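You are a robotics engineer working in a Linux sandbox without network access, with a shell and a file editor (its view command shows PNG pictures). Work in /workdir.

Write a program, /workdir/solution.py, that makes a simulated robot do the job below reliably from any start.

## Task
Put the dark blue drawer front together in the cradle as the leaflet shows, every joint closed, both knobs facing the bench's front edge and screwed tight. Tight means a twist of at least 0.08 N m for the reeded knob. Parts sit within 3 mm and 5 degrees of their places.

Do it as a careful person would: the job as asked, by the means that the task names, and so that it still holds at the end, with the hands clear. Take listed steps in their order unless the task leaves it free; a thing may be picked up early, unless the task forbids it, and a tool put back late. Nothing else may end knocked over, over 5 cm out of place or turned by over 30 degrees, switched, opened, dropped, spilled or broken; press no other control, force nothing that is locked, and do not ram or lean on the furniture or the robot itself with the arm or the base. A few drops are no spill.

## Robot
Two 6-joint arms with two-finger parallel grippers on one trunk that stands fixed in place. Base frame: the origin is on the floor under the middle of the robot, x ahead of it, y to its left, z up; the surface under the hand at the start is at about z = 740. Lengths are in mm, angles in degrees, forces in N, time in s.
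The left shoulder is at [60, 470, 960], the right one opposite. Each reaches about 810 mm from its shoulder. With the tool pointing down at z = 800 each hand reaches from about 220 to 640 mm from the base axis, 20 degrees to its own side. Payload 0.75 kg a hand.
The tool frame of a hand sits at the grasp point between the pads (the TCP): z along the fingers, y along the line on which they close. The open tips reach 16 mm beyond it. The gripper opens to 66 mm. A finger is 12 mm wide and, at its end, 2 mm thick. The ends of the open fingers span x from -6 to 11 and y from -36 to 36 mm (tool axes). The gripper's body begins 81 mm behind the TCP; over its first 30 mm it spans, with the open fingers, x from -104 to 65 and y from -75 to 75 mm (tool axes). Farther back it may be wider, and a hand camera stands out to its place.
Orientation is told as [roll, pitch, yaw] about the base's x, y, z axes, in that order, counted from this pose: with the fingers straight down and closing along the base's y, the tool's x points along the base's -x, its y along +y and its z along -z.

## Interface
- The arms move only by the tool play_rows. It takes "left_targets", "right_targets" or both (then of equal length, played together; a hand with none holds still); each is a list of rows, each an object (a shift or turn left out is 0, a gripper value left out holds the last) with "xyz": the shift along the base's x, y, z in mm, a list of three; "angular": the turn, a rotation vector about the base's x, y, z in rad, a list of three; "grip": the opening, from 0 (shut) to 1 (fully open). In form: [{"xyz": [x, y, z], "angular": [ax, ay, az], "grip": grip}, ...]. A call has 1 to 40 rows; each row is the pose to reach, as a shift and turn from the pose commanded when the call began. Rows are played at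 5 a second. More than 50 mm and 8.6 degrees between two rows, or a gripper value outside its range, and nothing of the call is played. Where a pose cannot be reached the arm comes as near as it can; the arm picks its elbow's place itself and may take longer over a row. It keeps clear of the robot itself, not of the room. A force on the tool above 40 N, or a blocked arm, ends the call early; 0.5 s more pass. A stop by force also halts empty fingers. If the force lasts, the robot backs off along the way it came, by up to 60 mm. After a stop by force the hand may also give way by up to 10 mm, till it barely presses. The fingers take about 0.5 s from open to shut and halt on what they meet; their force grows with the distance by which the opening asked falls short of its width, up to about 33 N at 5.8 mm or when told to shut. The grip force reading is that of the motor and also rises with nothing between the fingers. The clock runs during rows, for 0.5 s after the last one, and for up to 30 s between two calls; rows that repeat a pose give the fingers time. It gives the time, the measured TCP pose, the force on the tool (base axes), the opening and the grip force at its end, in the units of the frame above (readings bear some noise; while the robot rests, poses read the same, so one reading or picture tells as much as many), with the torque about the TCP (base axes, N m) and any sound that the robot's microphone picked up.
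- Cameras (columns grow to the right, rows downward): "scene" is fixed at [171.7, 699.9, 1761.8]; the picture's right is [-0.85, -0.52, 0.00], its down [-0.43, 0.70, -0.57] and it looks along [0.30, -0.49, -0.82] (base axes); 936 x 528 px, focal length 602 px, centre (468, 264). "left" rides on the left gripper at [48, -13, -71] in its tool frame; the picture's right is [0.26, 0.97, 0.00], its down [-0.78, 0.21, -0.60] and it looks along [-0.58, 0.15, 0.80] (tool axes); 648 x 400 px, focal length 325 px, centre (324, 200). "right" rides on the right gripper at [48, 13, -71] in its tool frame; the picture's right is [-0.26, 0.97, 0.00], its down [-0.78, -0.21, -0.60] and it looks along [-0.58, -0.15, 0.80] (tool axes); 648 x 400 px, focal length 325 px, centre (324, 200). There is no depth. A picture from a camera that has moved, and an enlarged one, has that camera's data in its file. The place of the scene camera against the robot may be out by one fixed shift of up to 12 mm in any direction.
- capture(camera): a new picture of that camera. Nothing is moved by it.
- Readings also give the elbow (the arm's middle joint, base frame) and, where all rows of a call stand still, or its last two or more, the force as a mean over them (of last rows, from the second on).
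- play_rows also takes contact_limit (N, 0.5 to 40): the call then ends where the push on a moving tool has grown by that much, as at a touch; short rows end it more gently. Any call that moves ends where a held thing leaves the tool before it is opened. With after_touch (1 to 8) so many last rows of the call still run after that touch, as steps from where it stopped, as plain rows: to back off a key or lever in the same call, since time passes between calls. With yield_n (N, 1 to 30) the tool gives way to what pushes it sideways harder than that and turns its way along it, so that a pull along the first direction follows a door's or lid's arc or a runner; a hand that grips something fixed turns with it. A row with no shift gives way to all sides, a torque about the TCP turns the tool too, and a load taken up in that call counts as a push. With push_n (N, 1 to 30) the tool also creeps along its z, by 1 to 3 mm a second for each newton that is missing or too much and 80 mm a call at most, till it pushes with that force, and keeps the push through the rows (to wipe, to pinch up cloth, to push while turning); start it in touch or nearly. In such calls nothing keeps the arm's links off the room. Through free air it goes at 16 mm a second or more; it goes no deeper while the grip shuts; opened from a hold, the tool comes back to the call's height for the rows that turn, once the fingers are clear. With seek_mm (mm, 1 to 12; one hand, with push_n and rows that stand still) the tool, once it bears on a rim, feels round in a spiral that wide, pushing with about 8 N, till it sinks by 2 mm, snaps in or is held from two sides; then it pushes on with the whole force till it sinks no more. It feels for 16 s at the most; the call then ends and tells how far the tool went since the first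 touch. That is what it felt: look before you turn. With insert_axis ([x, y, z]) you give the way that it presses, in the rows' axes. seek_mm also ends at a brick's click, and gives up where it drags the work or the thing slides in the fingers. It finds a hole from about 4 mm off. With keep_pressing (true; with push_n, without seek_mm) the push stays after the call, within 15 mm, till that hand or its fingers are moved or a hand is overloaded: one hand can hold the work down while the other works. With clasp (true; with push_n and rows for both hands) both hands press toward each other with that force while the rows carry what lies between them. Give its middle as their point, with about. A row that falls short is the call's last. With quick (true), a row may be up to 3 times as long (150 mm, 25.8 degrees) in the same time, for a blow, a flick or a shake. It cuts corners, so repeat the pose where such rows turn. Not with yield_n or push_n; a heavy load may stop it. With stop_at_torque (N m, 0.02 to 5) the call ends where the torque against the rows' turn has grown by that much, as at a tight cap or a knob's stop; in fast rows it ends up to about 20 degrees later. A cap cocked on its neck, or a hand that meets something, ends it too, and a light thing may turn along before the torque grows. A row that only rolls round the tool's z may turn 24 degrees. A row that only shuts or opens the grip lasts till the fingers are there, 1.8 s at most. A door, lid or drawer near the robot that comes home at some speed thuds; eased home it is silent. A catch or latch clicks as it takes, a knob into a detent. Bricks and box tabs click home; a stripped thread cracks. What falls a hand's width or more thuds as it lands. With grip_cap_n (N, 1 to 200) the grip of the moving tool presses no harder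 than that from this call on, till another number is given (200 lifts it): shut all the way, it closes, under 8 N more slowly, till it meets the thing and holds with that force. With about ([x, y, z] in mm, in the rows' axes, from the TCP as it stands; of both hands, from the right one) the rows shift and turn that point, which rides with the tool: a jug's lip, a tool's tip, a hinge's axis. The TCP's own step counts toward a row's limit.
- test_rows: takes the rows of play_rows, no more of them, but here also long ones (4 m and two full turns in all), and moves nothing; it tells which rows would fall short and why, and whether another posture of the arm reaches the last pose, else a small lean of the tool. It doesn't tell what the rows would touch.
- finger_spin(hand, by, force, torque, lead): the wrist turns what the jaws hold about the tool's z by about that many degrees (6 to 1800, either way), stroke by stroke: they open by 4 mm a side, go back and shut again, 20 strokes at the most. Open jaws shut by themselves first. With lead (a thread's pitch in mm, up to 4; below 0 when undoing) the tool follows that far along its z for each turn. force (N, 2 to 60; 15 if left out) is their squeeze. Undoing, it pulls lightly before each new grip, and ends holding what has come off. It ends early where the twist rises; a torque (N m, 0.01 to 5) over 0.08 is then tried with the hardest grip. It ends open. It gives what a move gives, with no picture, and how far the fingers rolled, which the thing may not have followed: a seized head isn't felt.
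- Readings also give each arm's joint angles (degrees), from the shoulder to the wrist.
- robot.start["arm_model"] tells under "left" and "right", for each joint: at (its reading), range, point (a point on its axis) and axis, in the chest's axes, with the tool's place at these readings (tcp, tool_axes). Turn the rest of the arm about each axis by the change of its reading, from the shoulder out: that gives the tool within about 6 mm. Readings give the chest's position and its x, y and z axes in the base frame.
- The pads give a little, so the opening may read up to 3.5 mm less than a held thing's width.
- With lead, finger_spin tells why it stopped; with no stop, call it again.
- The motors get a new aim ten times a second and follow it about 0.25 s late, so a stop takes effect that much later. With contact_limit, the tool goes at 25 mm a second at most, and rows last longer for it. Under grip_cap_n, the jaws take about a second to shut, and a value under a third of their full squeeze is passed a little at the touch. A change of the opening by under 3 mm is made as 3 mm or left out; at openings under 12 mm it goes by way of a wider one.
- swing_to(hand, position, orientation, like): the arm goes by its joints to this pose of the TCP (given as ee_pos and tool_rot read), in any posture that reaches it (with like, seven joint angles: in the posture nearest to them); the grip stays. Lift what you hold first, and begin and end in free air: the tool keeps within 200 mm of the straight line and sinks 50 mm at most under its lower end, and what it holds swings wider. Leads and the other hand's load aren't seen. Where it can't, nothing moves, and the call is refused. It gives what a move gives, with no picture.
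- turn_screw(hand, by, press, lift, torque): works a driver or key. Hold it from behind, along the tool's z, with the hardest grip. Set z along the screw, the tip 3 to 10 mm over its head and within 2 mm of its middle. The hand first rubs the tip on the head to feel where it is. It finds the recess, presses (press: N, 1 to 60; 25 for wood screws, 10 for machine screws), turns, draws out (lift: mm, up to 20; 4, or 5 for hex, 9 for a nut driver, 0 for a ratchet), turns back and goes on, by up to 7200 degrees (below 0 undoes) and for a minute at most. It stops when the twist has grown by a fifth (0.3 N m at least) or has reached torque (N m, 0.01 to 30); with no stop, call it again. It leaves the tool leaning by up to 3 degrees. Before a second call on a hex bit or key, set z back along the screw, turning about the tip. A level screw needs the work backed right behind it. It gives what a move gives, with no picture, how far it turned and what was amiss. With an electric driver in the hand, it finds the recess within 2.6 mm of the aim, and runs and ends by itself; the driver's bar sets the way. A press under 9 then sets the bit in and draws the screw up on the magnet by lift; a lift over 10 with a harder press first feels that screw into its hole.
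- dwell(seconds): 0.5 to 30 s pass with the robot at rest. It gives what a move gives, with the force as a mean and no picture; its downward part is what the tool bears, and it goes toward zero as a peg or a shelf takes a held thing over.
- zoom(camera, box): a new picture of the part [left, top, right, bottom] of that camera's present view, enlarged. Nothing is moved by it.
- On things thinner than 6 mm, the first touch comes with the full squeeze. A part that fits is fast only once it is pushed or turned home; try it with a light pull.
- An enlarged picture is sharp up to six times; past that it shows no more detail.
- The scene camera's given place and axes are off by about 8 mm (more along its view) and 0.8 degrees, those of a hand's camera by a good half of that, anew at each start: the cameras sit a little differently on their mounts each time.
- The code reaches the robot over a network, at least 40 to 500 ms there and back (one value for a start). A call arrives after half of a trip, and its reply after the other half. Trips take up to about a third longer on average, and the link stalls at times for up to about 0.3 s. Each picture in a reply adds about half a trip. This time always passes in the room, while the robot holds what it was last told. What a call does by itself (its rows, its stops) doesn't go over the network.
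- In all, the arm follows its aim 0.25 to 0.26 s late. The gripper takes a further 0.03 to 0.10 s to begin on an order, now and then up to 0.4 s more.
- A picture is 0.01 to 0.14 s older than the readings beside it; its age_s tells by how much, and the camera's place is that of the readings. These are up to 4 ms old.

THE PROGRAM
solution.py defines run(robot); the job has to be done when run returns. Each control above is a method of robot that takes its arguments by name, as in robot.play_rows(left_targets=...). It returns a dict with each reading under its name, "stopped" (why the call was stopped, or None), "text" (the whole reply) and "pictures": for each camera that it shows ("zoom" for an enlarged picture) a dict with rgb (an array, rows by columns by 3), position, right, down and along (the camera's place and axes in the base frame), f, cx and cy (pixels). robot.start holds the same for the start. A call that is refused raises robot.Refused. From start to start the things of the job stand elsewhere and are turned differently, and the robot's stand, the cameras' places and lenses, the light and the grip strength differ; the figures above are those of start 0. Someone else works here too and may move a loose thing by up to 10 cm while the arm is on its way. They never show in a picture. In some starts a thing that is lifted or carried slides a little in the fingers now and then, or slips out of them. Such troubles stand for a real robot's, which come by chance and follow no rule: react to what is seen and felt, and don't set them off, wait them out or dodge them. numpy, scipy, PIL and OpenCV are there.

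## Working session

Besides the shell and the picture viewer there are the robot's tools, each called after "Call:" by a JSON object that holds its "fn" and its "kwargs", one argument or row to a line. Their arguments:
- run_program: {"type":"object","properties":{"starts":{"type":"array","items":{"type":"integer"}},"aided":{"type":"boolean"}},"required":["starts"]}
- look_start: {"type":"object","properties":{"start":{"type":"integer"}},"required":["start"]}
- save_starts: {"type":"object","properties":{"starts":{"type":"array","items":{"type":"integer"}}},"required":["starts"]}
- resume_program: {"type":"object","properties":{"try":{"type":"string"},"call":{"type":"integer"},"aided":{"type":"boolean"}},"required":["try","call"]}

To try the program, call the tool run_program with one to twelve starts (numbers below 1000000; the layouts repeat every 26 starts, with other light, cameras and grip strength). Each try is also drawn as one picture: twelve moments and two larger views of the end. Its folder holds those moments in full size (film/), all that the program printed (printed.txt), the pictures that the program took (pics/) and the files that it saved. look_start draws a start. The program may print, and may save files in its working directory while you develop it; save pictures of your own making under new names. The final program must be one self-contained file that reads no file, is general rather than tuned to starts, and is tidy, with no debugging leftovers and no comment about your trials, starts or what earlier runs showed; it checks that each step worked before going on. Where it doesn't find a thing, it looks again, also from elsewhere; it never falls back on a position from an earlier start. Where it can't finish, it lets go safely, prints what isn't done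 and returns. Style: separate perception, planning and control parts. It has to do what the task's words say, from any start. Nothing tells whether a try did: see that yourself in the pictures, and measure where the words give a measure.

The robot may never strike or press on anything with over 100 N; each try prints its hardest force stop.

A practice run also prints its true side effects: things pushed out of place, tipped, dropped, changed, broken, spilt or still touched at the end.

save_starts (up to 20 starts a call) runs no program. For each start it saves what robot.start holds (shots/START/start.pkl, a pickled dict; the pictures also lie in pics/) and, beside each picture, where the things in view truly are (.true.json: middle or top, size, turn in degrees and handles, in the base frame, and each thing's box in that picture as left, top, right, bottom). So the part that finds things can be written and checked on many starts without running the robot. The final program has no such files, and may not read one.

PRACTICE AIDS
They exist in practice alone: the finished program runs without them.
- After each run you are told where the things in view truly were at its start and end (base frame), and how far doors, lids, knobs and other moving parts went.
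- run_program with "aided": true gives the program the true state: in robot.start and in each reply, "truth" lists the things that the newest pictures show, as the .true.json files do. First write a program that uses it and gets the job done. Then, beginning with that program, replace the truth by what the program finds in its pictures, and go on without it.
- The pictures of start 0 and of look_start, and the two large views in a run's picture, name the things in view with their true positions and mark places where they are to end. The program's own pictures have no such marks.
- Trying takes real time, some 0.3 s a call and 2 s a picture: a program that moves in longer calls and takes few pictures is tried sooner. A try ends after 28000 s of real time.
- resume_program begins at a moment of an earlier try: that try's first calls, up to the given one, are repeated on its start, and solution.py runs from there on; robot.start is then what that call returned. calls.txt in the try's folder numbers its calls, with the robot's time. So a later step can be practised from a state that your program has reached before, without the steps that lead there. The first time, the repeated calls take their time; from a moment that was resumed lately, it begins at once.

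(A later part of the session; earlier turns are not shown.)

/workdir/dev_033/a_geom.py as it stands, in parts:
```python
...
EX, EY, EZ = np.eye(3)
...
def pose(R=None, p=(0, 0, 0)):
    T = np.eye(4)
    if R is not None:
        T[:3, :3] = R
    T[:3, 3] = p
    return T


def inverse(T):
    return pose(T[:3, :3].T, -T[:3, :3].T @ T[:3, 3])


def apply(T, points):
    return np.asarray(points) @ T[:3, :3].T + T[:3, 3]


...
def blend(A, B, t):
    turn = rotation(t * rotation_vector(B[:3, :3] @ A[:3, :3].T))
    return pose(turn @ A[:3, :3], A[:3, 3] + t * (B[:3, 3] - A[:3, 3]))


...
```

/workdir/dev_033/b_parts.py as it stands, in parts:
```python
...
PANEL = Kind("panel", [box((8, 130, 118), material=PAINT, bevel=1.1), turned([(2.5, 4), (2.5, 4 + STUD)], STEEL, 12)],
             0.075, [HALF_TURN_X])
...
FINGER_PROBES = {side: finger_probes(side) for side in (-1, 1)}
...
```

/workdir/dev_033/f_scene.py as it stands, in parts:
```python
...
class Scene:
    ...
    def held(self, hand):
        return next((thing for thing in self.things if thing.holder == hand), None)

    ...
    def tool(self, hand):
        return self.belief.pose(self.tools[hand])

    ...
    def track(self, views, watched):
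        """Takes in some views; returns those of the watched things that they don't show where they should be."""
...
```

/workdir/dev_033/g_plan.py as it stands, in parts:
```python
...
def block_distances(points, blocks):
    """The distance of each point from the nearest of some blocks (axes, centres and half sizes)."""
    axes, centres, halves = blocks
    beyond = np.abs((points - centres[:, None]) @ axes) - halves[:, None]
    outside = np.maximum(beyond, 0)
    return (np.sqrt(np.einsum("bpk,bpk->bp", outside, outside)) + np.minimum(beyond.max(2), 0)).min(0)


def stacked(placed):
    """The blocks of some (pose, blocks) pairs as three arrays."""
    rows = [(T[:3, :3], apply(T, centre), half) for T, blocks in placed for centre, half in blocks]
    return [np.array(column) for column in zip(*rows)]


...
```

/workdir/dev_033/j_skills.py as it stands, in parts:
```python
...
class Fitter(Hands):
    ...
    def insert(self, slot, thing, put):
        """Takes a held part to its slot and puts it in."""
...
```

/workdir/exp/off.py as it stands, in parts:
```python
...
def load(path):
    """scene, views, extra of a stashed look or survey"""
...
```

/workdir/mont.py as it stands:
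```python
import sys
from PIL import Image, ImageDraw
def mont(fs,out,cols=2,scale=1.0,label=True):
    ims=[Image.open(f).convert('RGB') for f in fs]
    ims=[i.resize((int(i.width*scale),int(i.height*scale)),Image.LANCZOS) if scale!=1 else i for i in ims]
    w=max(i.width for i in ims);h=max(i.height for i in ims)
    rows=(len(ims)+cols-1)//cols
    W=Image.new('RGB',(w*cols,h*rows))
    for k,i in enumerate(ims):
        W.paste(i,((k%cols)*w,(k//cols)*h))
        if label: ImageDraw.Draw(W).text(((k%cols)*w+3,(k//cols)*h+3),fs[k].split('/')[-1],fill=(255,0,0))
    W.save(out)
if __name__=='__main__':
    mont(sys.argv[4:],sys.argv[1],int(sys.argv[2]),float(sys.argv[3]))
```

View /tmp/m.png

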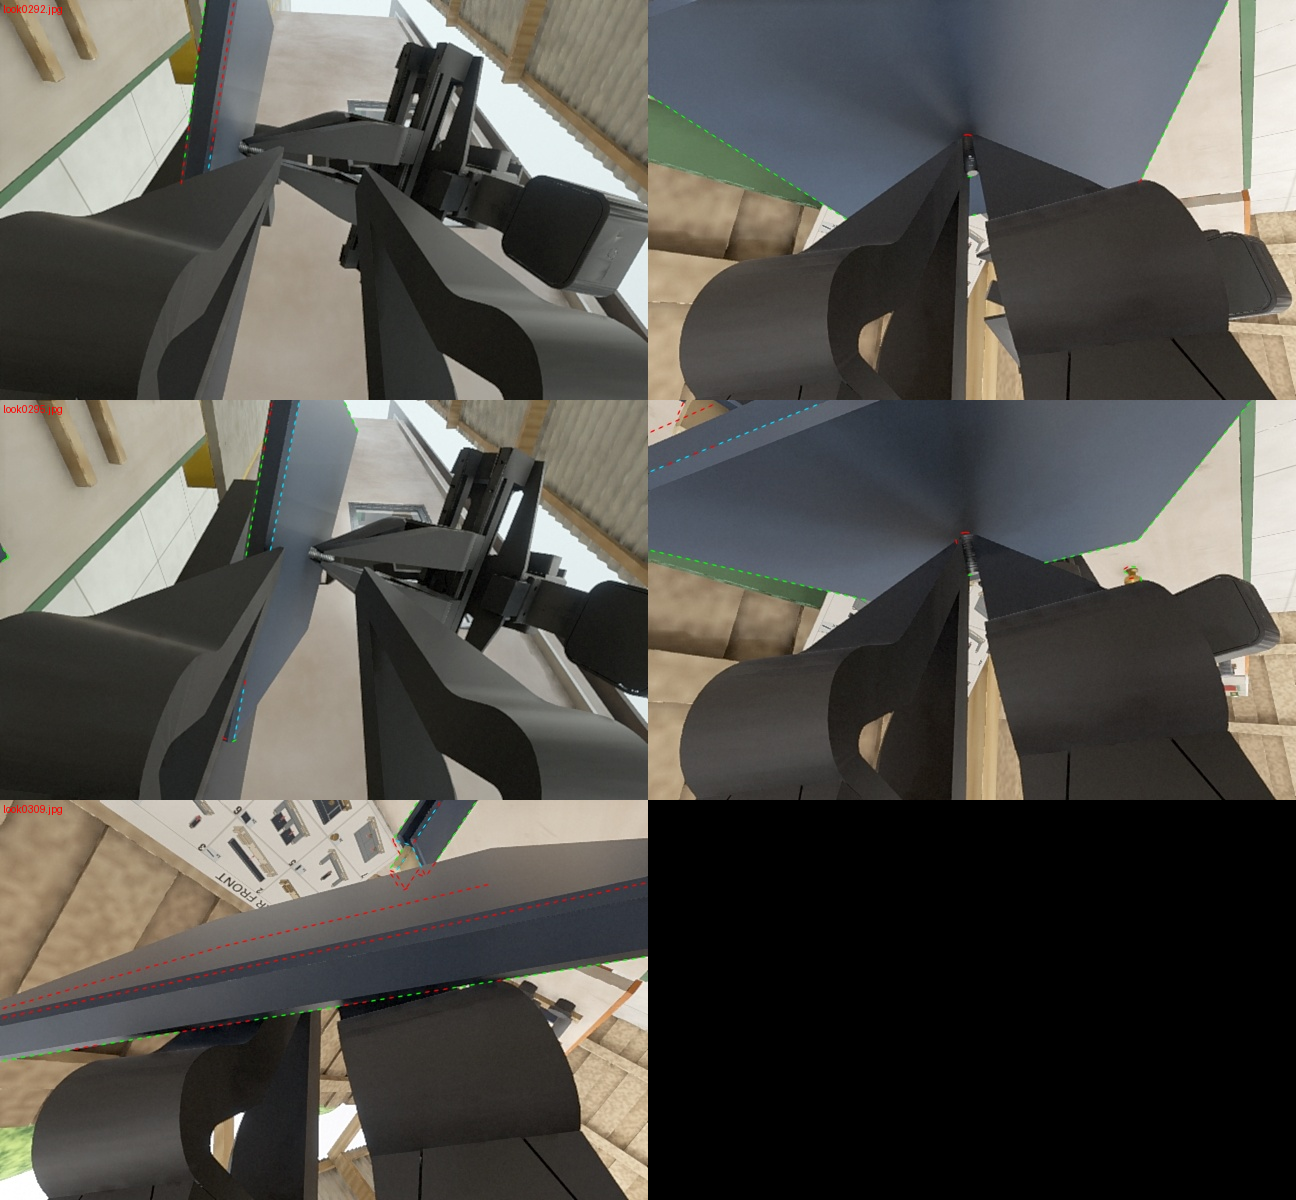

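View /tmp/n.png

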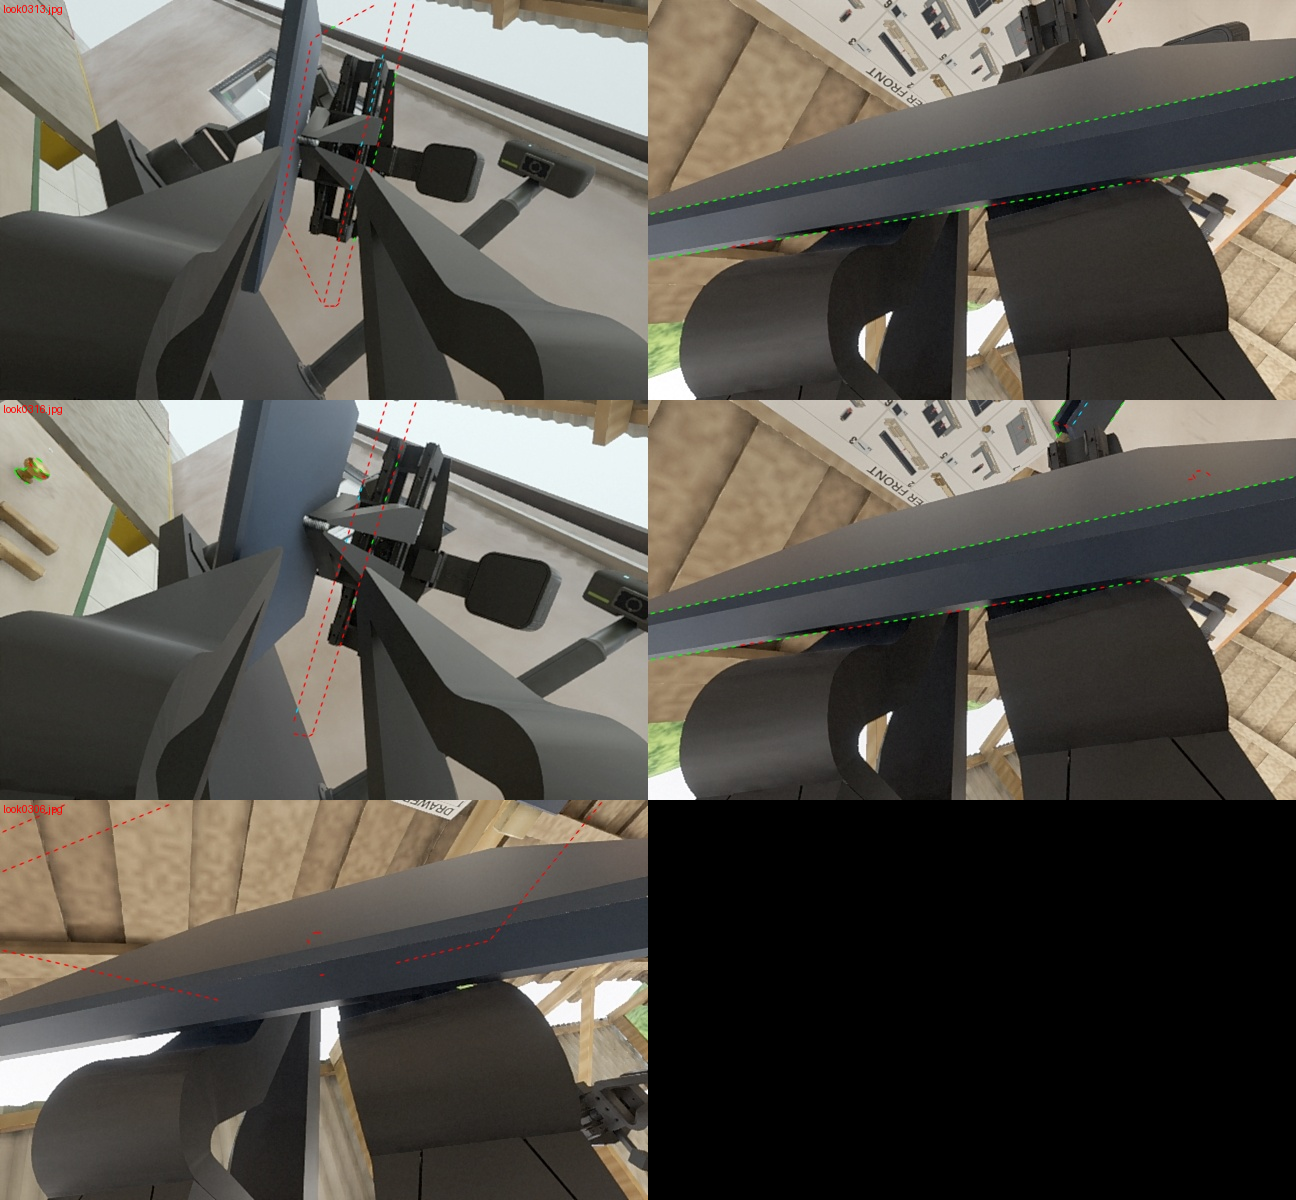

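```bash
cd /workdir && cat > exp/h5.py <<'E'
import sys; sys.path.insert(0,'/workdir/exp')
from off import *
d='runs/033_start199/'
S,V,X=load(d+'look0292.pkl'); p=S.held('right'); S.track(V,[p]); T=S.pose(p); a=S.tool('left')
S2,V2,X2=load(d+'look0295.pkl'); p2=S2.held('right'); b=S2.tool('left'); T2=S2.pose(p2)
print('panel axes',T[:3,:3].round(2),T[:3,3]); print('tool in panel',(inverse(T)@a).round(2),(inverse(T2)@b).round(2))
for k in range(11):
    t=blend(a,b,k/10); o=[]
    for side,pr in FINGER_PROBES.items():
        pts=apply(t,pr+side*13*EY); o.append(block_distances(pts,stacked([(T2,PANEL.blocks)])).min())
    print(k,np.round(o,1))
E
python3 exp/h5.py; for s in 183 188 200 202; do echo "== $s"; grep -B7 -A3 SETBACK runs/033_start$s/log.txt | cut -c1-220; done
```

```text
panel axes [[ 0.22 -0.89  0.41]
 [-0.01  0.42  0.91]
 [-0.98 -0.2   0.09]] [368.86 -21.38 955.91]
tool in panel [[ -0.    -1.    -0.   -37.26]
 [ -0.94   0.    -0.34   1.05]
 [  0.34   0.    -0.94  71.83]
 [  0.     0.     0.     1.  ]] [[-0.   -1.   -0.01 -4.13]
 [-0.94  0.01 -0.34  6.59]
 [ 0.34  0.01 -0.94 66.27]
 [ 0.    0.    0.    1.  ]]
0 [15.3 46.1]
1 [12.  42.8]
2 [ 8.7 39.5]
3 [ 5.4 36.2]
4 [ 2.3 33. ]
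5 [ 1.  29.7]
6 [-1.6 26.4]
7 [-3.2 23.1]
8 [-1.9 19.8]
9 [ 1.4 16.6]
10 [ 4.7 13.3]
== 183
[207 268]     look upright 21 d0.2/0.4 184/204 75/75   
[207 268]     lift -0.1..0.0 aside 0.4 [ 0.2  0.1 -0. ] rot [0.1 0.4 0.1] lean -0.5 F 
[208 269] checkpoint
[208 269] PICK panel 46 left w5 at[-21.  -2.   6.] z[ 1.   0.1 -0.2] x[-0.3  0.4 -0.9] cost 0.1 q [  -8.   30.   98.  -19.   45. -108.] left panel
[211 285]     look panel 46 d0.6/0.1 0/0 47/47   
[213 286]     look panel 46 d0.4/0.3 0/0 54/55   
[216 291]   ! play_rows stopped in row 6 (left hand): the held thing left the tool; the commanded pose is now the measured one | stopped in row 6 (left hand): the held thing left the tool; the commanded pose is now the m
[216 291] SETBACK Lost("the panel isn't where it should be") ['fill', 'pick', 'glide', 'follow']
[217 292] checkpoint
[232 315] survey tied 8 of 8 st15[475 -67 847] mu21[475  91 847] kn30[382 527 740] ra36[475  91 774] ra43[311  31 750] st50[476 249 847] cr54[476  91 740] kn61[ 427 -332  739] pa64[ 591 -144  751] pa77[524 593 742] [] 2s
[233 319] checkpoint
== 188
[593 822]     lift 4.7..4.9 aside 0.2 [-4.8 -0.  -0.2] rot [0.  0.1 0.3] lean 0.3 F [ -8. -18.   4.]
[595 822]     look knob 61 d0.1/0.2 211/217 62/65   
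[595 822]     lift 4.9..5.1 aside 0.3 [-5.   0.1 -0.3] rot [0.  0.2 0.3] lean 0.4 F [ -8. -18.   4.]
[601 830]     look knob 61 d0.9/0.2 154/172 61/64   
[602 832] checkpoint
[602 832] TIGHTEN right knob
[604 847]   ! play_rows None | left hand out of reach, approached as far as the arm can: row 24 (row 24: the arm would meet the robot's body; short by 7.0 mm and 5.0 degrees)
[604 847] SETBACK Setback('the arm was stopped: out of reach') ['tighten', 'travel', 'follow']
[604 847] checkpoint
[609 862]     look rail 12 d0.7/0.2 249/261 40/42   
[609 862]     lift -1.8..0.4 aside 1.5 [-0.  -1.2 -0.7] rot [-0.3 -0.5 -0.1] lean -0.0 F 
== 200
[237 368]     look upright 19 d1.1/1.2 174/213 70/74   
[237 368]     lift 0.1..0.1 aside 0.9 [-1.   0.   0.1] rot [ 0.1 -0.3  1.1] lean 0.2 F 
[238 370] checkpoint
[238 370] PICK panel 44 left w5 at[-21.  -4.   4.] z[ 1.   0.2 -0.2] x[-0.3  0.7 -0.7] cost 0.1 q [-21.  28. 103. -11.  61. -35.] left panel
[240 385]     look panel 44 d0.3/0.3 2/2 67/68   
[242 387]     look panel 44 d0.4/0.3 0/0 77/78   
[245 392]   ! play_rows stopped in row 5 (left hand): the held thing left the tool; the commanded pose is now the measured one | stopped in row 5 (left hand): the held thing left the tool; the commanded pose is now the m
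[245 392] SETBACK Lost("the panel isn't where it should be") ['fill', 'pick', 'glide', 'follow']
[246 394] checkpoint
[261 418] survey tied 8 of 8 pa10[ 460 -203  757] mu19[473  92 847] st25[473 -65 847] st29[473 250 846] kn33[322 536 740] kn37[ 330 -313  740] ra39[319 108 750] ra41[473  93 774] cr48[473  93 740] pa63[393 642 744] [] 2s
[262 423] checkpoint
== 202
[121 164]     lift 3.1..4.0 aside 0.7 [-1.2  1.7  3.6] rot [-1.8 -0.7  0.7] lean -0.3 F [ 4. -3. 17.]
[122 166]     lift -4.6..-3.0 aside 10.4 [-5.7  0.4 -3.9] rot [-2.6  3.1  2.1] lean -0.3 F [ 7. -7. 20.]
[122 166]     lift -4.6..-3.0 aside 10.4 [-5.7  0.4 -3.9] rot [-2.6  3.1  2.1] lean -0.3 F [ 7. -7. 20.]
[124 166]     look upright 52 d2.5/6.8 212/244 18/95 84/98   
[124 166]     lift -1.5..-1.0 aside 1.2 [-2.4  1.6 -1.3] rot [-0.6 -2.2  1.4] lean -1.5 F [ 7. -7. 20.]
[129 170]     look upright 52 d3.3/0.6 145/188 98/102   
[129 170]     lift 3.3..3.3 aside 0.9 [0.5 0.3 3.3] rot [-0.  -0.2 -0.5] lean 0.0 F 
[129 170] SETBACK Setback("the left stile isn't home") ['fill', 'deliver', 'insert', 'fit', 'check_home']
[130 172] checkpoint
[130 172] RESEAT left stile
[134 178]     look upright 52 d0.3/0.5 131/145 96/97   
--
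[149 189]     lift 3.0..3.4 aside 0.7 [2.4 0.8 3.2] rot [-0.3  1.7  1.4] lean -4.9 F [ 6. -5. 21.]
[150 191]     lift -1.6..0.4 aside 7.4 [ 2.2  0.4 -1.1] rot [-2.1  7.2  2. ] lean -4.9 F [ 3. -4. 21.]
[150 191]     lift -1.6..0.4 aside 7.4 [ 2.2  0.4 -1.1] rot [-2.1  7.2  2. ] lean -4.9 F [ 3. -4. 21.]
[152 191]     look upright 52 d4.5/5.6 241/383 235/384 224/290 45/92 93/94   
[152 191]     lift 3.0..3.5 aside 0.6 [1.8 0.9 3.2] rot [-0.7  1.3  1.9] lean -4.5 F [ 3. -4. 21.]
[157 196]     look upright 52 d2.9/0.4 196/211 93/95   
[157 196]     lift 2.9..2.9 aside 0.9 [0.4 0.  2.9] rot [-0.1 -0.3 -0.3] lean 0.4 F 
[157 196] SETBACK Setback("the left stile isn't home") ['reseat', 'fit', 'check_home']
[158 197] checkpoint
[172 220] survey tied 8 of 8 st17[507 287 749] mu24[414 268 750] cr34[474  -9 740] kn38[509 441 738] ra41[324   2 750] ra43[474  -9 773] pa46[ 369 -314  758] st52[474 149 848] pa62[ 469 -470  743] kn66[ 602 -446  740] []
[173 223] checkpoint
--
[193 248] PICK upright 17 left w45 at[-10.  -0. -17.] z[1.  0.  0.3] x[ 0.3  0.  -1. ] cost 2.1 q [ 14.  32.  96.  18.  48. -81.] right stile
[195 258]     look upright 17 d1.3/0.3 88/104 55/55   
[197 259]     look upright 17 d0.5/0.3 72/86 71/76   
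[201 264]     look upright 17 d1.4/1.0 47/57 70/72   
[201 264]   held w45 at[-10.  -0. -17.] z[1.  0.  0.3] x[ 0.3 -0.  -1. ] width 44.1
[201 264] PASS upright 17 w20 at[ 0.  2. 36.] z[ 0.   0.3 -0.9] x[ 0.  -0.9 -0.3] cost 1.3 [381.1 -68.5 923.1]
[204 277]     look upright 17 d1.1/7.4 74/78 4/58 53/62   
[204 277] SETBACK Setback('there is no way for the right arm') ['fill', 'deliver', 'pass_on', 'travel']
[205 278] checkpoint
[205 278] PASS upright 17 w20 at[ 0.  2. 36.] z[ 0.   0.3 -0.9] x[ 0.  -0.9 -0.3] cost 1.0 [385.7 -89.3 922.1]
[207 281]     look upright 17 d0.2/0.3 76/76 52/59 52/58   
--
[587 819]     lift -1.6..1.2 aside 1.1 [-0.4  1.  -0.2] rot [-0.4  0.4  0.1] lean 0.0 F 
[587 819]     lift -1.1..-0.3 aside 0.4 [ 0.1  0.2 -0.7] rot [-0.1  0.1 -0.1] lean 0.3 F 
[587 819] INSPECT [] [] 0.5 [-0.4  1.  -0.2] [-0.   1.4  0.5] [-0.1  1.2  0.7] [-0.1  0.8  0.6] [-0.1  2.3 -1.3] [-0.   1.3 -0.5] [ 0.5  1.6 -0.1] [-1.1  1.8 -1.2]
[587 819]   TRUE []
[588 821] checkpoint
[588 821] PICK knob 38 left w30 at[-30.   1.  -2.] z[ 0.9 -0.2  0.3] x[ 0.3  0.5 -0.8] cost 0.4 q [ -7.  26. 106.  29.  42. -81.] left knob
[590 825]     look knob 38 d0.0/0.0 0/0 0/51 0/51 0/56 0/31 0/51 0/58 0/47 0/44 2/41 2/41 0/46 0/53 0/54 0/49 0/55 0/54 LOST  
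[590 825] SETBACK Lost("the knob isn't where it should be") ['fill', 'pick', 'close_on', 'find', 'expect']
[591 826] checkpoint
[606 848] survey tied 8 of 8 st17[ 477 -162  848] mu24[475  -5 848] cr34[476  -6 740] ra41[475  -4 919] ra43[475  -5 774] pa46[475  75 845] st52[474 153 847] pa62[476 -83 847] kn66[471 -83 846] kn94[495 506 739] [] 2s
[607 852] checkpoint
```

```bash
cd /workdir && cat dev/h_drive.py dev/y_debug.py
```

```text
# ======================================================================================
# Control: driving the soft arms
# ======================================================================================


class Drive:
    """Turns wanted joint readings into commands. It learns the arm's sag and friction as it goes.

    Rows count from a commanded pose that the robot doesn't tell, so that is estimated too.
    """

    STIFFNESS = np.array([43, 265, 227, 10.4, 37, 10.4])
    SMALLEST_MOVE = np.array([0.03, 0.03, 0.04, 0.1, 0.08, 0.12]) * DEG

    def __init__(self, hand, q):
        self.hand, self.q, self.load = hand, q, (0.0, np.zeros(3))
        self.sag = np.array([0.23, 0.07, 0.75, 0.4]) * DEG
        self.friction = np.array([0.19, 1.0, 0.45, 0.18, 0.27, 0.21]) * DEG
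        self.cov = np.diag(np.r_[np.zeros(6), np.array([0.05, 0.04, 0.4, 0.4]) * DEG, 0.15 * self.friction] ** 2)
        self.forget_aim(q)

    def forget_aim(self, q):
        """Takes the command to be the one that would leave the arm at q."""
        self.q, self.way = q, np.zeros(6)
        self.aim = self.command(q, self.way)
        self.cov[:6, :] = self.cov[:, :6] = 0
        self.cov[:6, :6] = np.diag(np.r_[np.full(3, 2 * DEG), np.full(3, 12)] ** 2)
        self.learn(q)

    def droop(self, q):
        posture = Posture(self.hand, q)
        own = posture.weight_torques()
        return np.r_[0, self.sag, 0] * own + (posture.weight_torques(*self.load) - own) / self.STIFFNESS

    def command(self, q, way):
        return Posture(self.hand, q - self.droop(q) + self.friction * way).tool

    def commands(self, path):
        """The poses to command for a path of joint readings, pushing each joint the way it has to go."""
        poses, rest, way = [], self.q, np.zeros(6)
        for q in path:
            moves = np.abs(q - rest) > self.SMALLEST_MOVE
            way, rest = np.where(moves, np.sign(q - rest), way), np.where(moves, q, rest)
            poses.append(self.command(q, way))
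        self.way = way
        return poses

    def lead(self, q, force, point):
        """How far beyond q the joints must be sent to press with a force (N) at a point."""
        return Posture(self.hand, q).twists().T @ np.r_[cross(point, force), force] / 1000 / self.STIFFNESS

    def learn(self, q):
        """Takes in where the joints came to rest in free air."""
        aimed = joint_angles(self.hand, self.aim)
        travel, self.q = np.abs(q - self.q).max(), q
        if aimed is None:
            return
        self.cov[:6, :6] += np.diag(np.r_[np.full(3, 0.1 * DEG), np.full(3, 0.3)] ** 2) * (1 + 6 * min(travel, 0.5))
        posture = Posture(self.hand, aimed)
        errors = twists(posture.tool)
        errors[3:, 3:] = np.eye(3)
        rates = np.c_[np.linalg.lstsq(posture.twists(), errors, rcond=1e-6)[0],
                      np.diag(posture.weight_torques())[:, 1:5], -np.diag(self.way)]
        noise = np.where(self.way != 0, 0.06 * DEG, 0.7 * self.friction)
        gain = self.cov @ rates.T @ np.linalg.inv(rates @ self.cov @ rates.T + np.diag(noise ** 2))
        step = gain @ (q - aimed - self.droop(q) + self.friction * self.way)
        self.cov = self.cov - gain @ rates @ self.cov
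        self.aim = pose(self.aim[:3, :3] @ rotation(step[:3]), self.aim[:3, 3] + step[3:6])
        self.sag, self.friction = self.sag + step[6:10], np.maximum(self.friction + step[10:], 0.05 * DEG)


class Arms:
    """The robot's two arms: plays paths of joint readings and keeps the latest readings."""

    ROW_SHIFT, ROW_TURN, ROW_ROLL, ROWS, CALL_TURN = 49.0, 8.4 * DEG, 23 * DEG, 40, 140 * DEG
    SHORT = "out of reach"

    def __init__(self, robot):
        self.robot = robot
        self.take(robot.start)
        self.drives = {hand: Drive(hand, self.q[hand]) for hand in SIDE}

    def take(self, reply):
        self.reply = reply
        self.q = {hand: joint_angles(hand, tool_reading(reply, hand)) for hand in SIDE}
        for hand, q in self.q.items():
            if q is None:
                self.q[hand] = np.delete(reply[hand + "_joint angles"], 2) * DEG
        self.opening = {hand: reply[hand + "_grip_width"] for hand in SIDE}
        return reply

    def follow(self, paths, openings=None, free=True, **options):
        """Plays a path for each hand named; returns why it was stopped, or None."""
        stopped = self.play({hand: self.drives[hand].commands(path) for hand, path in paths.items()},
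                            openings, **options)
        if free and not stopped:
            for hand in paths:
                self.drives[hand].learn(self.q[hand])
        return stopped

    def play(self, commands, openings=None, **options):
        """Commands a list of poses for each hand named, in rows that are short enough."""
        count = max(map(len, commands.values()))
        steps = [{hand: self.drives[hand].aim for hand in commands}]
        for k in range(count):
            last, step = steps[-1], {hand: poses[min(k, len(poses) - 1)] for hand, poses in commands.items()}
            size = max(np.max(np.divide(gap(last[hand], step[hand]), (self.ROW_SHIFT, self.ROW_TURN)))
                       for hand in step)
            pieces = int(size) + 1
            steps += [{hand: blend(last[hand], step[hand], n / pieces) for hand in step}
                      for n in range(1, pieces + 1)]
        del steps[0]
        while steps:
            chunk = list(itertools.takewhile(
                lambda step: all(gap(self.drives[hand].aim, step[hand])[1] < self.CALL_TURN for hand in step),
                steps[:self.ROWS]))
            del steps[:len(chunk)]
            rows = {hand + "_targets": [self._row(hand, step[hand], (openings or {}).get(hand)) for step in chunk]
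                    for hand in commands}
            stopped = self._call(chunk[-1], **rows, **options)
            if stopped:
                return stopped
        return None

    def twist(self, hand, moves, squeeze):
        """Makes some moves, each an opening and then an angle of the last joint; returns why it stopped, or None."""
        drive, rows, rolled = self.drives[hand], [], 0.0
        start = joint_angles(hand, drive.aim)[5]
        for opening, angle in moves:
            goal = SIDE[hand] * (angle - start)
            rows += [{"angular": (roll * drive.aim[:3, 2]).tolist(), "grip": opening / FULL_OPENING}
                     for roll in np.linspace(rolled, goal, int(abs(goal - rolled) / self.ROW_ROLL) + 2)]
            rolled = goal
        stopped = self._call({hand: drive.aim @ pose(rot_z(rolled))}, **{hand + "_targets": rows}, grip_cap_n=squeeze)
        drive.q = self.q[hand]
        return stopped

    def torque(self, hand):
        """The twist that a hand bears about its tool's z, clockwise, in N m."""
        return -np.dot(self.reply[hand + "_wrist_torque"], tool_reading(self.reply, hand)[:3, 2])

    def _call(self, aims, **arguments):
        """Plays rows that end at the aims. A stop leaves both arms commanded to stay where they are."""
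        reply = self.take(self.robot.play_rows(**arguments))
        stopped = reply["stopped"] or (self.SHORT if self.SHORT in reply["text"] else None)
        for hand, drive in self.drives.items():
            drive.aim = aims.get(hand, drive.aim)
            if reply["stopped"] or stopped and hand in aims:
                drive.forget_aim(self.q[hand])
        return stopped

    def _row(self, hand, target, opening):
        aim = self.drives[hand].aim
        row = {"xyz": (target[:3, 3] - aim[:3, 3]).tolist(),
               "angular": rotation_vector(target[:3, :3] @ aim[:3, :3].T).tolist()}
        if opening is not None:
            row["grip"] = float(np.clip(opening / FULL_OPENING, 0, 1))
        return row


# ---- development only ----
import glob, io, pickle, re, sys, time
np.set_printoptions(precision=1, suppress=True, linewidth=220)
G = globals()
def _registry():
    R = {}
    for k, v in G.items():
        if isinstance(v, type) and v.__module__ == G["__name__"]: R["c:" + k] = v
        elif isinstance(v, Kind): R["k:" + k] = v; R["s:" + k] = v.shape
        elif isinstance(v, Shape): R["h:" + k] = v
    for k, v in FINGERS.items(): R[f"f:{k}"] = v
    R["robot"] = G.get("ROBOT_NOW", R)
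    return R
def dumps(obj):
    ids = {id(v): k for k, v in _registry().items()}
    f = io.BytesIO(); p = pickle.Pickler(f); p.persistent_id = lambda o: ids.get(id(o)); p.dump(obj); return f.getvalue()
def loads(b):
    R = _registry(); u = pickle.Unpickler(io.BytesIO(b)); u.persistent_load = R.__getitem__; return u.load()
class Counting:
    def __init__(self, robot):
        self._r, self.start, self.Refused, self.n, self.last = robot, robot.start, robot.Refused, 0, robot.start; self.time = robot.start['time']
    def __getattr__(self, name):
        def call(**kw):
            self.n += 1; self.last = r = getattr(self._r, name)(**kw); self.time = r.get('time', self.time)
            if "truth" in r:
                tt = r["truth"]; TRUTH["raw"] = tt
                if name in ("capture", "zoom"): TRUTH["now"] = (TRUTH.get("now", []) if TRUTH.get("n") == self.n - 1 else []) + [x for x in tt if "centre" in x]; TRUTH["n"] = self.n
            if r.get("stopped") or name in ("finger_spin",) or re.search("sound|hear|crack|click|thud|out of reach", r["text"]): say("  !", name, r.get("stopped"), "|", " ".join(l for l in r["text"].split("\n") if "out of reach" in l or not re.match(r"(left|right|time|chest)", l))[:420])
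            return r
        return call
def say(*a):
    r = G.get("ROBOT_NOW")
    if not r: return print(*a)
    with open("log.txt", "a") as f: print("[%d %.0f]" % (r.n, r.time), *a, file=f)
def overlay(rgb, E, gam=0.7):
    im = np.ascontiguousarray((255 * (rgb / 255.) ** gam).astype(np.uint8))
    for e in E:
        t = e.misfit(np.zeros_like(e.pixels), np.full(len(e.pixels), 1.5))[1] if hasattr(e, "offsets") else np.ones(len(e.pixels))
        for u, n, tt, f in zip(e.pixels, e.normal, t, e.firm):
            c = ((0, 255, 0) if f else (0, 220, 255)) if tt > 0.2 else (255, 0, 0)
            tn = np.array([n[1], -n[0]]) * 2
            cv2.line(im, tuple((16 * (u - tn)).astype(int).tolist()), tuple((16 * (u + tn)).astype(int).tolist()), c, 1, cv2.LINE_AA, 4)
    return im
def wrap(cls, name):
    def deco(f):
        old = getattr(cls, name); setattr(cls, name, lambda *a, **k: f(old, *a, **k))
    return deco
@wrap(Scene, "view")
def _(old, self, camera, raw, *a, **k):
    v = old(self, camera, raw, *a, **k); v.picture.rgb = raw["rgb"]; v.picture.info = {k: x for k, x in raw.items() if k != "rgb"}
    v.picture.call = G["ROBOT_NOW"].n if "ROBOT_NOW" in G else 0
    return v
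def draw(scene, views):
    ims = []
    for v in views:
        f = Fit(scene.belief, [v.with_bodies(scene.bodies())], [t.frame for t in scene.things]); f._sample()
        for e in f.edges: e.search(4, 9)
        im = overlay(v.picture.rgb, f.edges); ims.append(cv2.resize(im, None, fx=400 / im.shape[0], fy=400 / im.shape[0], interpolation=cv2.INTER_AREA))
    return np.hstack(ims)
def stash(tag, scene, views, extra=None):
    keep = [(v.picture.rgb, v.picture.channels) for v in views]
    for v in views: v.picture.rgb = v.picture.channels = None
    open(f"{tag}.pkl", "wb").write(dumps((scene, views, extra)))
    for v, k in zip(views, keep): v.picture.rgb, v.picture.channels = k
def describe(scene):
    return " ".join("%s%s" % (t.kind.name[:2] + t.name.split()[1], scene.pose(t)[:3, 3].round().astype(int)) for t in scene.things)
SUP = []
@wrap(Scene, "fit")
def _(old, self, views, things, *a):
    f = old(self, views, things, *a); c = sum(f.counts.values(), np.zeros(2)); SUP.append("%d/%d" % tuple(c)); return f
TRUTH = {}
def errs(scene, watched):
    tr = TRUTH.get("now")
    if not tr: return ""
    def err(t):
        c = apply(scene.pose(t), (t.kind.probes.min(0) + t.kind.probes.max(0)) / 2)
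        m = min(tr, key=lambda x: np.linalg.norm(np.array(x["centre"]) - c)); return c - m["centre"]
    ref = [t for t in scene.things if t.placed and t.kind is RAIL][:1]
    return "ERR " + " ".join(str(err(t) - (err(ref[0]) if ref and t is not ref[0] else 0)) for t in watched)
@wrap(Scene, "track")
def _(old, self, views, watched):
    if "ROBOT_NOW" not in G: return old(self, views, watched)
    n = G["ROBOT_NOW"].n; stash(f"look{n:04d}", self, views, watched); before = {t: self.pose(t) for t in self.things}; held = {t: self.belief.values[t.name] for t in watched}
    SUP.clear(); r = old(self, views, watched)
    cv2.imwrite(f"look{n:04d}.jpg", draw(self, views)[..., ::-1])
    gone = [t.name for t in before if t not in self.things]
    say("    look", " ".join("%s d%.1f/%.1f" % (t.name, gap(held[t], self.belief.values[t.name])[0], gap(held[t], self.belief.values[t.name])[1] / DEG) for t in watched), " ".join(SUP), "LOST" * bool(r), "GONE %s" % gone if gone else "", errs(self, watched))
    return r
@wrap(Scene, "survey")
def _(old, self, views):
    if "ROBOT_NOW" not in G: return old(self, views)
    n = G["ROBOT_NOW"].n; stash(f"survey{n:04d}", self, views); t0 = time.process_time()
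    r = old(self, views); say("survey tied", len(r), "of", len(views), describe(self), self.missing(), "%.0fs" % (time.process_time() - t0))
    return r
def checkpoint(job):
    r = G["ROBOT_NOW"]
    if "time" not in r.last: r.dwell(seconds=0.5)
    say("checkpoint"); open("state%04d_t%.2f.pkl" % (r.n, r.last["time"]), "wb").write(dumps(job))
def restore(robot):
    """The job as it was saved at the moment that this run resumes."""
    G["ROBOT_NOW"] = r = Counting(robot)
    if robot.start["time"] > 0:
        start = os.getcwd().split("start")[-1].split("_")[0]
        f = sorted(glob.glob("/workdir/runs/*start%s*/state*_t%.2f.pkl" % (start, robot.start["time"])))[-1]
        r.n = int(f.split("state")[-1][:4]); print("resumed", f)
        return r, loads(open(f, "rb").read())
    return r, None
def gd(g): return 'w%d at%s z%s x%s'%(g.width,g.tool[:3,3].round(),g.tool[:3,2].round(1),g.tool[:3,0].round(1))
@wrap(Fitter,"pick")
def _(old,self,thing,o):
    say("PICK",thing.name,o.arm.hand,gd(o.grasp),"cost %.1f"%o.cost,"q",(o.arm.q/DEG).round(),getattr(o,'slot',None) and o.slot.title); old(self,thing,o); say("  held",gd(self.grasp_of(thing)),"width",self.scene.opening[o.arm.hand])
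@wrap(Fitter,"pass_on")
def _(old,self,thing,o):
    say("PASS",thing.name,gd(o.grasp),"cost %.1f"%o.cost,o.pose[:3,3]); old(self,thing,o); say("  held",gd(self.grasp_of(thing)),"width",self.scene.opening[thing.holder])
@wrap(Fitter,"lay_down")
def _(old,self,thing,o):
    say("LAY",thing.name,o.pose[:3,3],"cost %.1f"%o.cost); old(self,thing,o)
@wrap(Fitter,"insert")
def _(old,self,slot,thing,o):
    say("INSERT",slot.title,thing.holder,"cost %.1f"%o.cost,"q",(o.arm.q/DEG).round()); return old(self,slot,thing,o)
@wrap(Fitter,"offsets")
def _(old,self,slot,thing,*a):
    r=old(self,slot,thing,*a); K=slot.socket(self.scene.pose); T=inverse(K)@self.scene.pose(thing); B=inverse(self.scene.pose(self.scene.cradle))@K
    say("    lift %.1f..%.1f aside %.1f"%(r[0].min(),r[0].max(),np.linalg.norm(r[1],axis=1).max()),(T[:3,3]-slot.offset[:3,3]),"rot",rotation_vector(T[:3,:3]@slot.offset[:3,:3].T)/DEG,"lean %.1f"%(np.arcsin(B[0,2])/DEG),"F",np.array(self.arms.reply[thing.holder+"_ft_force"]).round() if thing.holder else ""); return r
@wrap(Fitter,"step_in")
def _(old,self,slot,thing,entry,nudge):
    say("  STEP",slot.title,entry,nudge); return old(self,slot,thing,entry,nudge)
@wrap(Fitter,"push_home")
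def _(old,self,slot,thing,force):
    say("  PUSH",slot.title,force); return old(self,slot,thing,force)
@wrap(Fitter,"twist")
def _(old,self,hand,moves,sq):
    r=old(self,hand,moves,sq); say("  twist",[(o,round(a/DEG)) for o,a in moves],sq,"%.2f"%r,self.scene.opening[hand],self.arms.reply[hand+"_ee_pos"]); return r
@wrap(Fitter,"pull_tight")
def _(old,self,*a):
    r=old(self,*a); say("TIGHT",r); return r
@wrap(Fitter,"reseat")
def _(old,self,slot):
    say("RESEAT",slot.title); return old(self,slot)
@wrap(Fitter,"tighten")
def _(old,self,slot,rail):
    say("TIGHTEN",slot.title); return old(self,slot,rail)
@wrap(Fitter,"steady")
def _(old,self,o,rail,cams):
    say("STEADY",o.arm.hand,gd(o.grasp),"cost %.1f"%o.cost); old(self,o,rail,cams); S=self.scene; h=o.arm.hand
    say("  steady miss",(S.tool(h)-rail.nominal(S.pose(S.cradle))@o.grasp.tool)[:3,3],"F",self.arms.reply[h+"_ft_force"])
@wrap(Job,"inspect")
def _(old,self):
    r=old(self); c=self.scene.pose(self.scene.cradle)
    say("INSPECT",[s.title for s in r[0]],[s.title for s in r[1]],"%.1f"%r[2]," ".join(str((inverse(c)@self.scene.pose(s.thing))[:3,3]-s.nominal(np.eye(4))[:3,3]) for s in self.slots if s.thing))
    say("  TRUE",sorted({(x["name"].split()[-1][:2],*map(int,x["centre"])) for x in TRUTH.get("now",[]) if x["name"]!="leaflet"})); return r
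@wrap(Job,"advance")
def _(old,self):
    if self.scene.things: checkpoint(self)
    return old(self)
@wrap(Job,"recover")
def _(old,self,trouble):
    import traceback
    say("SETBACK",repr(trouble)[:110],[f.name for f in traceback.extract_tb(trouble.__traceback__) if f.name not in ("<lambda>","_")][2:]); return old(self,trouble)
@wrap(Fitter,"centre_on")
def _(old,self,hand,slot):
    r=old(self,hand,slot); S=self.scene; say("  knob lift %.1f at"%r,apply(inverse(slot.nominal(S.pose(S.cradle))),S.pose(slot.thing)[:3,3]),"true",sorted({(x["name"].split()[-1][:2],*map(int,x["centre"])) for x in TRUTH.get("now",[]) if x["name"].split()[-1] in ("panel","knob","rail")}),"F other",self.arms.reply[other(hand)+"_ft_force"]); return r
@wrap(Hands,"settle")
def _(old,self,hand,tool,points,tol,*a,**k):
    ms=[]; g=self.glide
    def gl(h,t): ms.append((self.scene.tool(hand)-tool)[:3,3]); g(h,t)
    self.glide=gl
    try: old(self,hand,tool,points,tol,*a,**k)
    finally: del self.glide
    if len(ms)>2: say("    settle",*ms,(self.scene.tool(hand)-tool)[:3,3],"F",np.array(self.arms.reply[hand+"_ft_force"]).round())
def upgrade(job):
    """Brings a job that was saved by older code up to date."""
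    if not hasattr(job,"top"):
        new=assembly()
        for a,b in zip(sum(job.steps,[]),sum(new,[])): b.thing,b.fast=a.thing,getattr(a,"fast",bool(a.thing))
        job.steps=new; job.slots=[s for st in new[1:] for s in st]; job.top=new[-2][0]; job.faults=[]; job.moved=set(); job.steadying=None
        for t in job.scene.things:
            if t.grasp: t.grasp.planned=True
    for k,v in dict(failures=0,reseatings=0,straightenings=0,stale=False).items(): job.__dict__.setdefault(k,v)
    job.scene.__dict__.setdefault("fallen",set())
    job.room.__dict__.setdefault("margins",2)
    if not hasattr(job,"room"):
        job.room=Room(job.middle); job.leaflet=None
        if job.back is not None: job.room.back=job.back
    return job
```

```bash
cd /workdir && d=runs/033_start202; sed -n '/^\[89 /,/^\[193/p' $d/log.txt | cut -c1-170 | grep -v checkpoint | head -120; python3 mont.py /tmp/m.png 1 1 $d/look0129.jpg $d/look0157.jpg $(ls $d/look019[0-2].jpg | tail -1)
```

```text
[89 134]     look upright 52 d0.3/0.3 13/13 66/66   
[89 134]   held w45 at[-6. -0. -8.] z[ 0.9 -0.   0.5] x[-0.5  0.   0.9] width 44.4
[89 134] INSERT left stile left cost 0.0 q [ 54.  24. 109. -91.  46. 125.]
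[91 142]     look upright 52 d0.2/0.2 0/0 65/66   
[93 148]     lift 30.3..30.4 aside 0.6 [ 0.1  0.4 30.4] rot [0.1 0.2 0.2] lean 0.9 F [ 0. -1.  3.]
[95 148]     look upright 52 d0.1/0.3 172/184 115/120   
[95 148]     lift 30.6..30.8 aside 0.6 [ 1.6 -0.5 30.7] rot [-0.1  1.2 -0. ] lean 0.2 F [ 0. -1.  3.]
[97 150]     lift 22.8..22.9 aside 0.3 [-0.2  0.1 22.9] rot [ 0.2 -0.2 -0. ] lean 0.2 F [-4.  7.  4.]
[99 150]     look upright 52 d3.3/2.9 158/173 78/128 124/128   
[99 150]     lift 20.4..20.7 aside 0.7 [-2.9 -0.  20.5] rot [ 0.1 -2.5  2.2] lean 0.6 F [-4.  7.  4.]
[101 153]     lift 23.5..23.5 aside 0.5 [ 0.3  0.6 23.5] rot [-0.1  0.4 -0.1] lean 0.6 F [ 5. -9. -6.]
[103 153]     look upright 52 d0.4/0.2 135/172 117/125   
[103 153]     lift 23.5..23.6 aside 0.7 [-0.9 -0.2 23.6] rot [-0.2 -0.3 -0.3] lean 1.1 F [ 5. -9. -6.]
[103 153]   STEP left stile 20.0 [0. 0. 0.]
[104 154]     lift 20.3..20.6 aside 3.1 [ 1.4 -1.3 20.4] rot [-0.5 -0.9 -0. ] lean 1.1 F [-6.  8.  6.]
[105 155]     lift 12.1..12.7 aside 2.8 [-1.8  0.7 12.4] rot [-1.1  0.7  0.6] lean 1.1 F [ 2. -4.  4.]
[105 155]     lift 12.1..12.7 aside 2.8 [-1.8  0.7 12.4] rot [-1.1  0.7  0.6] lean 1.1 F [ 2. -4.  4.]
[107 155]     look upright 52 d0.0/0.9 150/174 107/112   
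[107 155]     lift 11.8..12.7 aside 1.1 [ 1.6  0.7 12.2] rot [-1.2  1.8  0.5] lean -0.9 F [ 2. -4.  4.]
[108 157]     lift 14.1..14.2 aside 0.8 [ 1.7 -0.4 14.1] rot [-0.1  0.9  0. ] lean -0.9 F [-3.  5.  3.]
[110 157]     look upright 52 d0.0/0.3 179/196 102/108   
[110 157]     lift 14.4..14.8 aside 1.0 [-3.8 -0.7 14.5] rot [-0.1 -2.7 -0. ] lean 2.3 F [-3.  5.  3.]
[110 157]   STEP left stile 10.0 [0. 0. 0.]
[111 158]     lift 6.7..7.2 aside 0.9 [-3.  -0.6  6.9] rot [-0.3 -2.7  0.1] lean 2.3 F [-1. -1.  3.]
[111 158]     lift 6.7..7.2 aside 0.9 [-3.  -0.6  6.9] rot [-0.3 -2.7  0.1] lean 2.3 F [-1. -1.  3.]
[113 158]     look upright 52 d0.1/0.7 176/196 96/100   
[113 158]     lift 6.9..7.3 aside 1.1 [-2.4 -0.5  7.1] rot [-0.3 -1.4  0.1] lean 1.8 F [-1. -1.  3.]
[113 158]   PUSH left stile 5
[113 158]     lift 6.9..7.3 aside 1.1 [-2.4 -0.5  7.1] rot [-0.3 -1.4  0.1] lean 1.8 F [-1. -1.  3.]
[114 160]     lift 2.6..3.1 aside 1.7 [-3.4 -0.5  2.8] rot [-0.4 -1.7  0.2] lean 1.8 F [ 2.  1. 13.]
[115 161]     lift 2.5..3.0 aside 2.2 [-3.7 -0.5  2.7] rot [-0.6 -1.6  0.3] lean 1.8 F [ 2. -0. 12.]
[116 162]     lift -0.4..0.3 aside 5.8 [-5.7 -0.6 -0. ] rot [-1.4 -0.6  1.1] lean 1.8 F [ 5. -3. 18.]
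[116 162]     lift -0.4..0.3 aside 5.8 [-5.7 -0.6 -0. ] rot [-1.4 -0.6  1.1] lean 1.8 F [ 5. -3. 18.]
[118 162]     look upright 52 d2.8/3.0 190/216 65/94 95/96   
[118 162]     lift 3.0..3.2 aside 1.4 [-1.4 -0.8  3.1] rot [-0.2 -0.5  0.3] lean -0.9 F [ 5. -3. 18.]
[118 162]   PUSH left stile 10
[118 162]     lift 3.0..3.2 aside 1.4 [-1.4 -0.8  3.1] rot [-0.2 -0.5  0.3] lean -0.9 F [ 5. -3. 18.]
[119 164]     lift -0.7..0.1 aside 3.8 [-0.9  0.6 -0.3] rot [-1.2  2.   1.1] lean -0.9 F [ 4. -3. 17.]
[119 164]     lift -0.7..0.1 aside 3.8 [-0.9  0.6 -0.3] rot [-1.2  2.   1.1] lean -0.9 F [ 4. -3. 17.]
[121 164]     look upright 52 d4.5/2.3 205/228 86/96 99/100   
[121 164]     lift 3.1..4.0 aside 0.7 [-1.2  1.7  3.6] rot [-1.8 -0.7  0.7] lean -0.3 F [ 4. -3. 17.]
[121 164]   PUSH left stile 15
[121 164]     lift 3.1..4.0 aside 0.7 [-1.2  1.7  3.6] rot [-1.8 -0.7  0.7] lean -0.3 F [ 4. -3. 17.]
[122 166]     lift -4.6..-3.0 aside 10.4 [-5.7  0.4 -3.9] rot [-2.6  3.1  2.1] lean -0.3 F [ 7. -7. 20.]
[122 166]     lift -4.6..-3.0 aside 10.4 [-5.7  0.4 -3.9] rot [-2.6  3.1  2.1] lean -0.3 F [ 7. -7. 20.]
[124 166]     look upright 52 d2.5/6.8 212/244 18/95 84/98   
[124 166]     lift -1.5..-1.0 aside 1.2 [-2.4  1.6 -1.3] rot [-0.6 -2.2  1.4] lean -1.5 F [ 7. -7. 20.]
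[129 170]     look upright 52 d3.3/0.6 145/188 98/102   
[129 170]     lift 3.3..3.3 aside 0.9 [0.5 0.3 3.3] rot [-0.  -0.2 -0.5] lean 0.0 F 
[129 170] SETBACK Setback("the left stile isn't home") ['fill', 'deliver', 'insert', 'fit', 'check_home']
[130 172] RESEAT left stile
[134 178]     look upright 52 d0.3/0.5 131/145 96/97   
[137 179]     look upright 52 d0.2/0.4 126/141 104/106   
[139 182]     lift 2.7..2.8 aside 0.8 [ 0.5 -0.1  2.8] rot [ 0.  -0.2  0.3] lean 0.2 F [-6.  5.  3.]
[141 182]     look upright 52 d0.3/0.3 153/203 106/107   
[141 182]     lift 2.8..2.8 aside 1.0 [ 0.3 -0.4  2.8] rot [ 0.  -0.4  0.5] lean 0.5 F [-6.  5.  3.]
[141 182]   PUSH left stile 5
[141 182]     lift 2.8..2.8 aside 1.0 [ 0.3 -0.4  2.8] rot [ 0.  -0.4  0.5] lean 0.5 F [-6.  5.  3.]
[142 184]     lift 2.5..2.6 aside 1.3 [ 0.3 -0.5  2.5] rot [-0.  -0.6  0.4] lean 0.5 F [ 6. -8. 10.]
[143 185]     lift 1.5..2.2 aside 4.5 [-3.2 -0.5  1.9] rot [-1.2  0.5  1.2] lean 0.5 F [ 3. -1. 20.]
[143 185]     lift 1.5..2.2 aside 4.5 [-3.2 -0.5  1.9] rot [-1.2  0.5  1.2] lean 0.5 F [ 3. -1. 20.]
[145 185]     look upright 52 d0.9/3.2 166/254 79/94 95/96   
[145 185]     lift 2.9..3.0 aside 0.8 [ 1.2 -0.2  2.9] rot [-0.   0.6  0.8] lean -2.5 F [ 3. -1. 20.]
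[145 185]   PUSH left stile 10
[145 185]     lift 2.9..3.0 aside 0.8 [ 1.2 -0.2  2.9] rot [-0.   0.6  0.8] lean -2.5 F [ 3. -1. 20.]
[146 187]     lift 1.8..2.8 aside 3.0 [1.8 0.1 2.2] rot [-1.1  3.4  1.2] lean -2.5 F [ 1. -2. 20.]
[147 189]     lift -3.7..-2.0 aside 9.2 [-2.1  0.4 -3.1] rot [-2.   5.2  1.9] lean -2.5 F [ 6. -5. 21.]
[147 189]     lift -3.7..-2.0 aside 9.2 [-2.1  0.4 -3.1] rot [-2.   5.2  1.9] lean -2.5 F [ 6. -5. 21.]
[149 189]     look upright 52 d6.4/6.1 209/261 33/92 98/98   
[149 189]     lift 3.0..3.4 aside 0.7 [2.4 0.8 3.2] rot [-0.3  1.7  1.4] lean -4.9 F [ 6. -5. 21.]
[149 189]   PUSH left stile 15
[149 189]     lift 3.0..3.4 aside 0.7 [2.4 0.8 3.2] rot [-0.3  1.7  1.4] lean -4.9 F [ 6. -5. 21.]
[150 191]     lift -1.6..0.4 aside 7.4 [ 2.2  0.4 -1.1] rot [-2.1  7.2  2. ] lean -4.9 F [ 3. -4. 21.]
[150 191]     lift -1.6..0.4 aside 7.4 [ 2.2  0.4 -1.1] rot [-2.1  7.2  2. ] lean -4.9 F [ 3. -4. 21.]
[152 191]     look upright 52 d4.5/5.6 241/383 235/384 224/290 45/92 93/94   
[152 191]     lift 3.0..3.5 aside 0.6 [1.8 0.9 3.2] rot [-0.7  1.3  1.9] lean -4.5 F [ 3. -4. 21.]
[157 196]     look upright 52 d2.9/0.4 196/211 93/95   
[157 196]     lift 2.9..2.9 aside 0.9 [0.4 0.  2.9] rot [-0.1 -0.3 -0.3] lean 0.4 F 
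[157 196] SETBACK Setback("the left stile isn't home") ['reseat', 'fit', 'check_home']
[172 220] survey tied 8 of 8 st17[507 287 749] mu24[414 268 750] cr34[474  -9 740] kn38[509 441 738] ra41[324   2 750] ra43[474  -9 773] pa46[ 369 -314  758] st52[474 149
[173 223] RESEAT left stile
[177 236]     look upright 52 d0.7/0.9 123/138 97/97   
[180 237]     look upright 52 d0.3/0.2 121/134 108/109   
[182 241]     lift 1.8..2.0 aside 1.0 [-0.2 -0.7  1.9] rot [ 0.2 -0.6 -1. ] lean 0.6 F [-3.  4.  4.]
[184 241]     look upright 52 d0.7/0.4 135/172 102/102   
[184 241]     lift 1.5..1.8 aside 1.0 [-1.8 -0.9  1.6] rot [ 0.1 -1.8 -0.8] lean 2.0 F [-3.  4.  4.]
[184 241]   PUSH left stile 5
[184 241]     lift 1.5..1.8 aside 1.0 [-1.8 -0.9  1.6] rot [ 0.1 -1.8 -0.8] lean 2.0 F [-3.  4.  4.]
[185 242]     lift 1.1..1.3 aside 1.4 [-3.5 -0.7  1.2] rot [-0.1 -1.9  0. ] lean 2.0 F [ 3. -2. 12.]
[185 242]     lift 1.1..1.3 aside 1.4 [-3.5 -0.7  1.2] rot [-0.1 -1.9  0. ] lean 2.0 F [ 3. -2. 12.]
[187 242]     look upright 52 d0.2/0.8 170/206 94/95   
[187 242]     lift 1.5..1.7 aside 0.5 [-2.1 -0.5  1.6] rot [ 0.  -1.7  0.1] lean 1.1 F [ 3. -2. 12.]
[192 247]     look upright 52 d2.0/1.0 121/141 95/97   
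[192 247]     lift 1.9..1.9 aside 0.7 [ 0.3 -0.1  1.9] rot [ 0.  -0.1 -1. ] lean 0.1 F 
```

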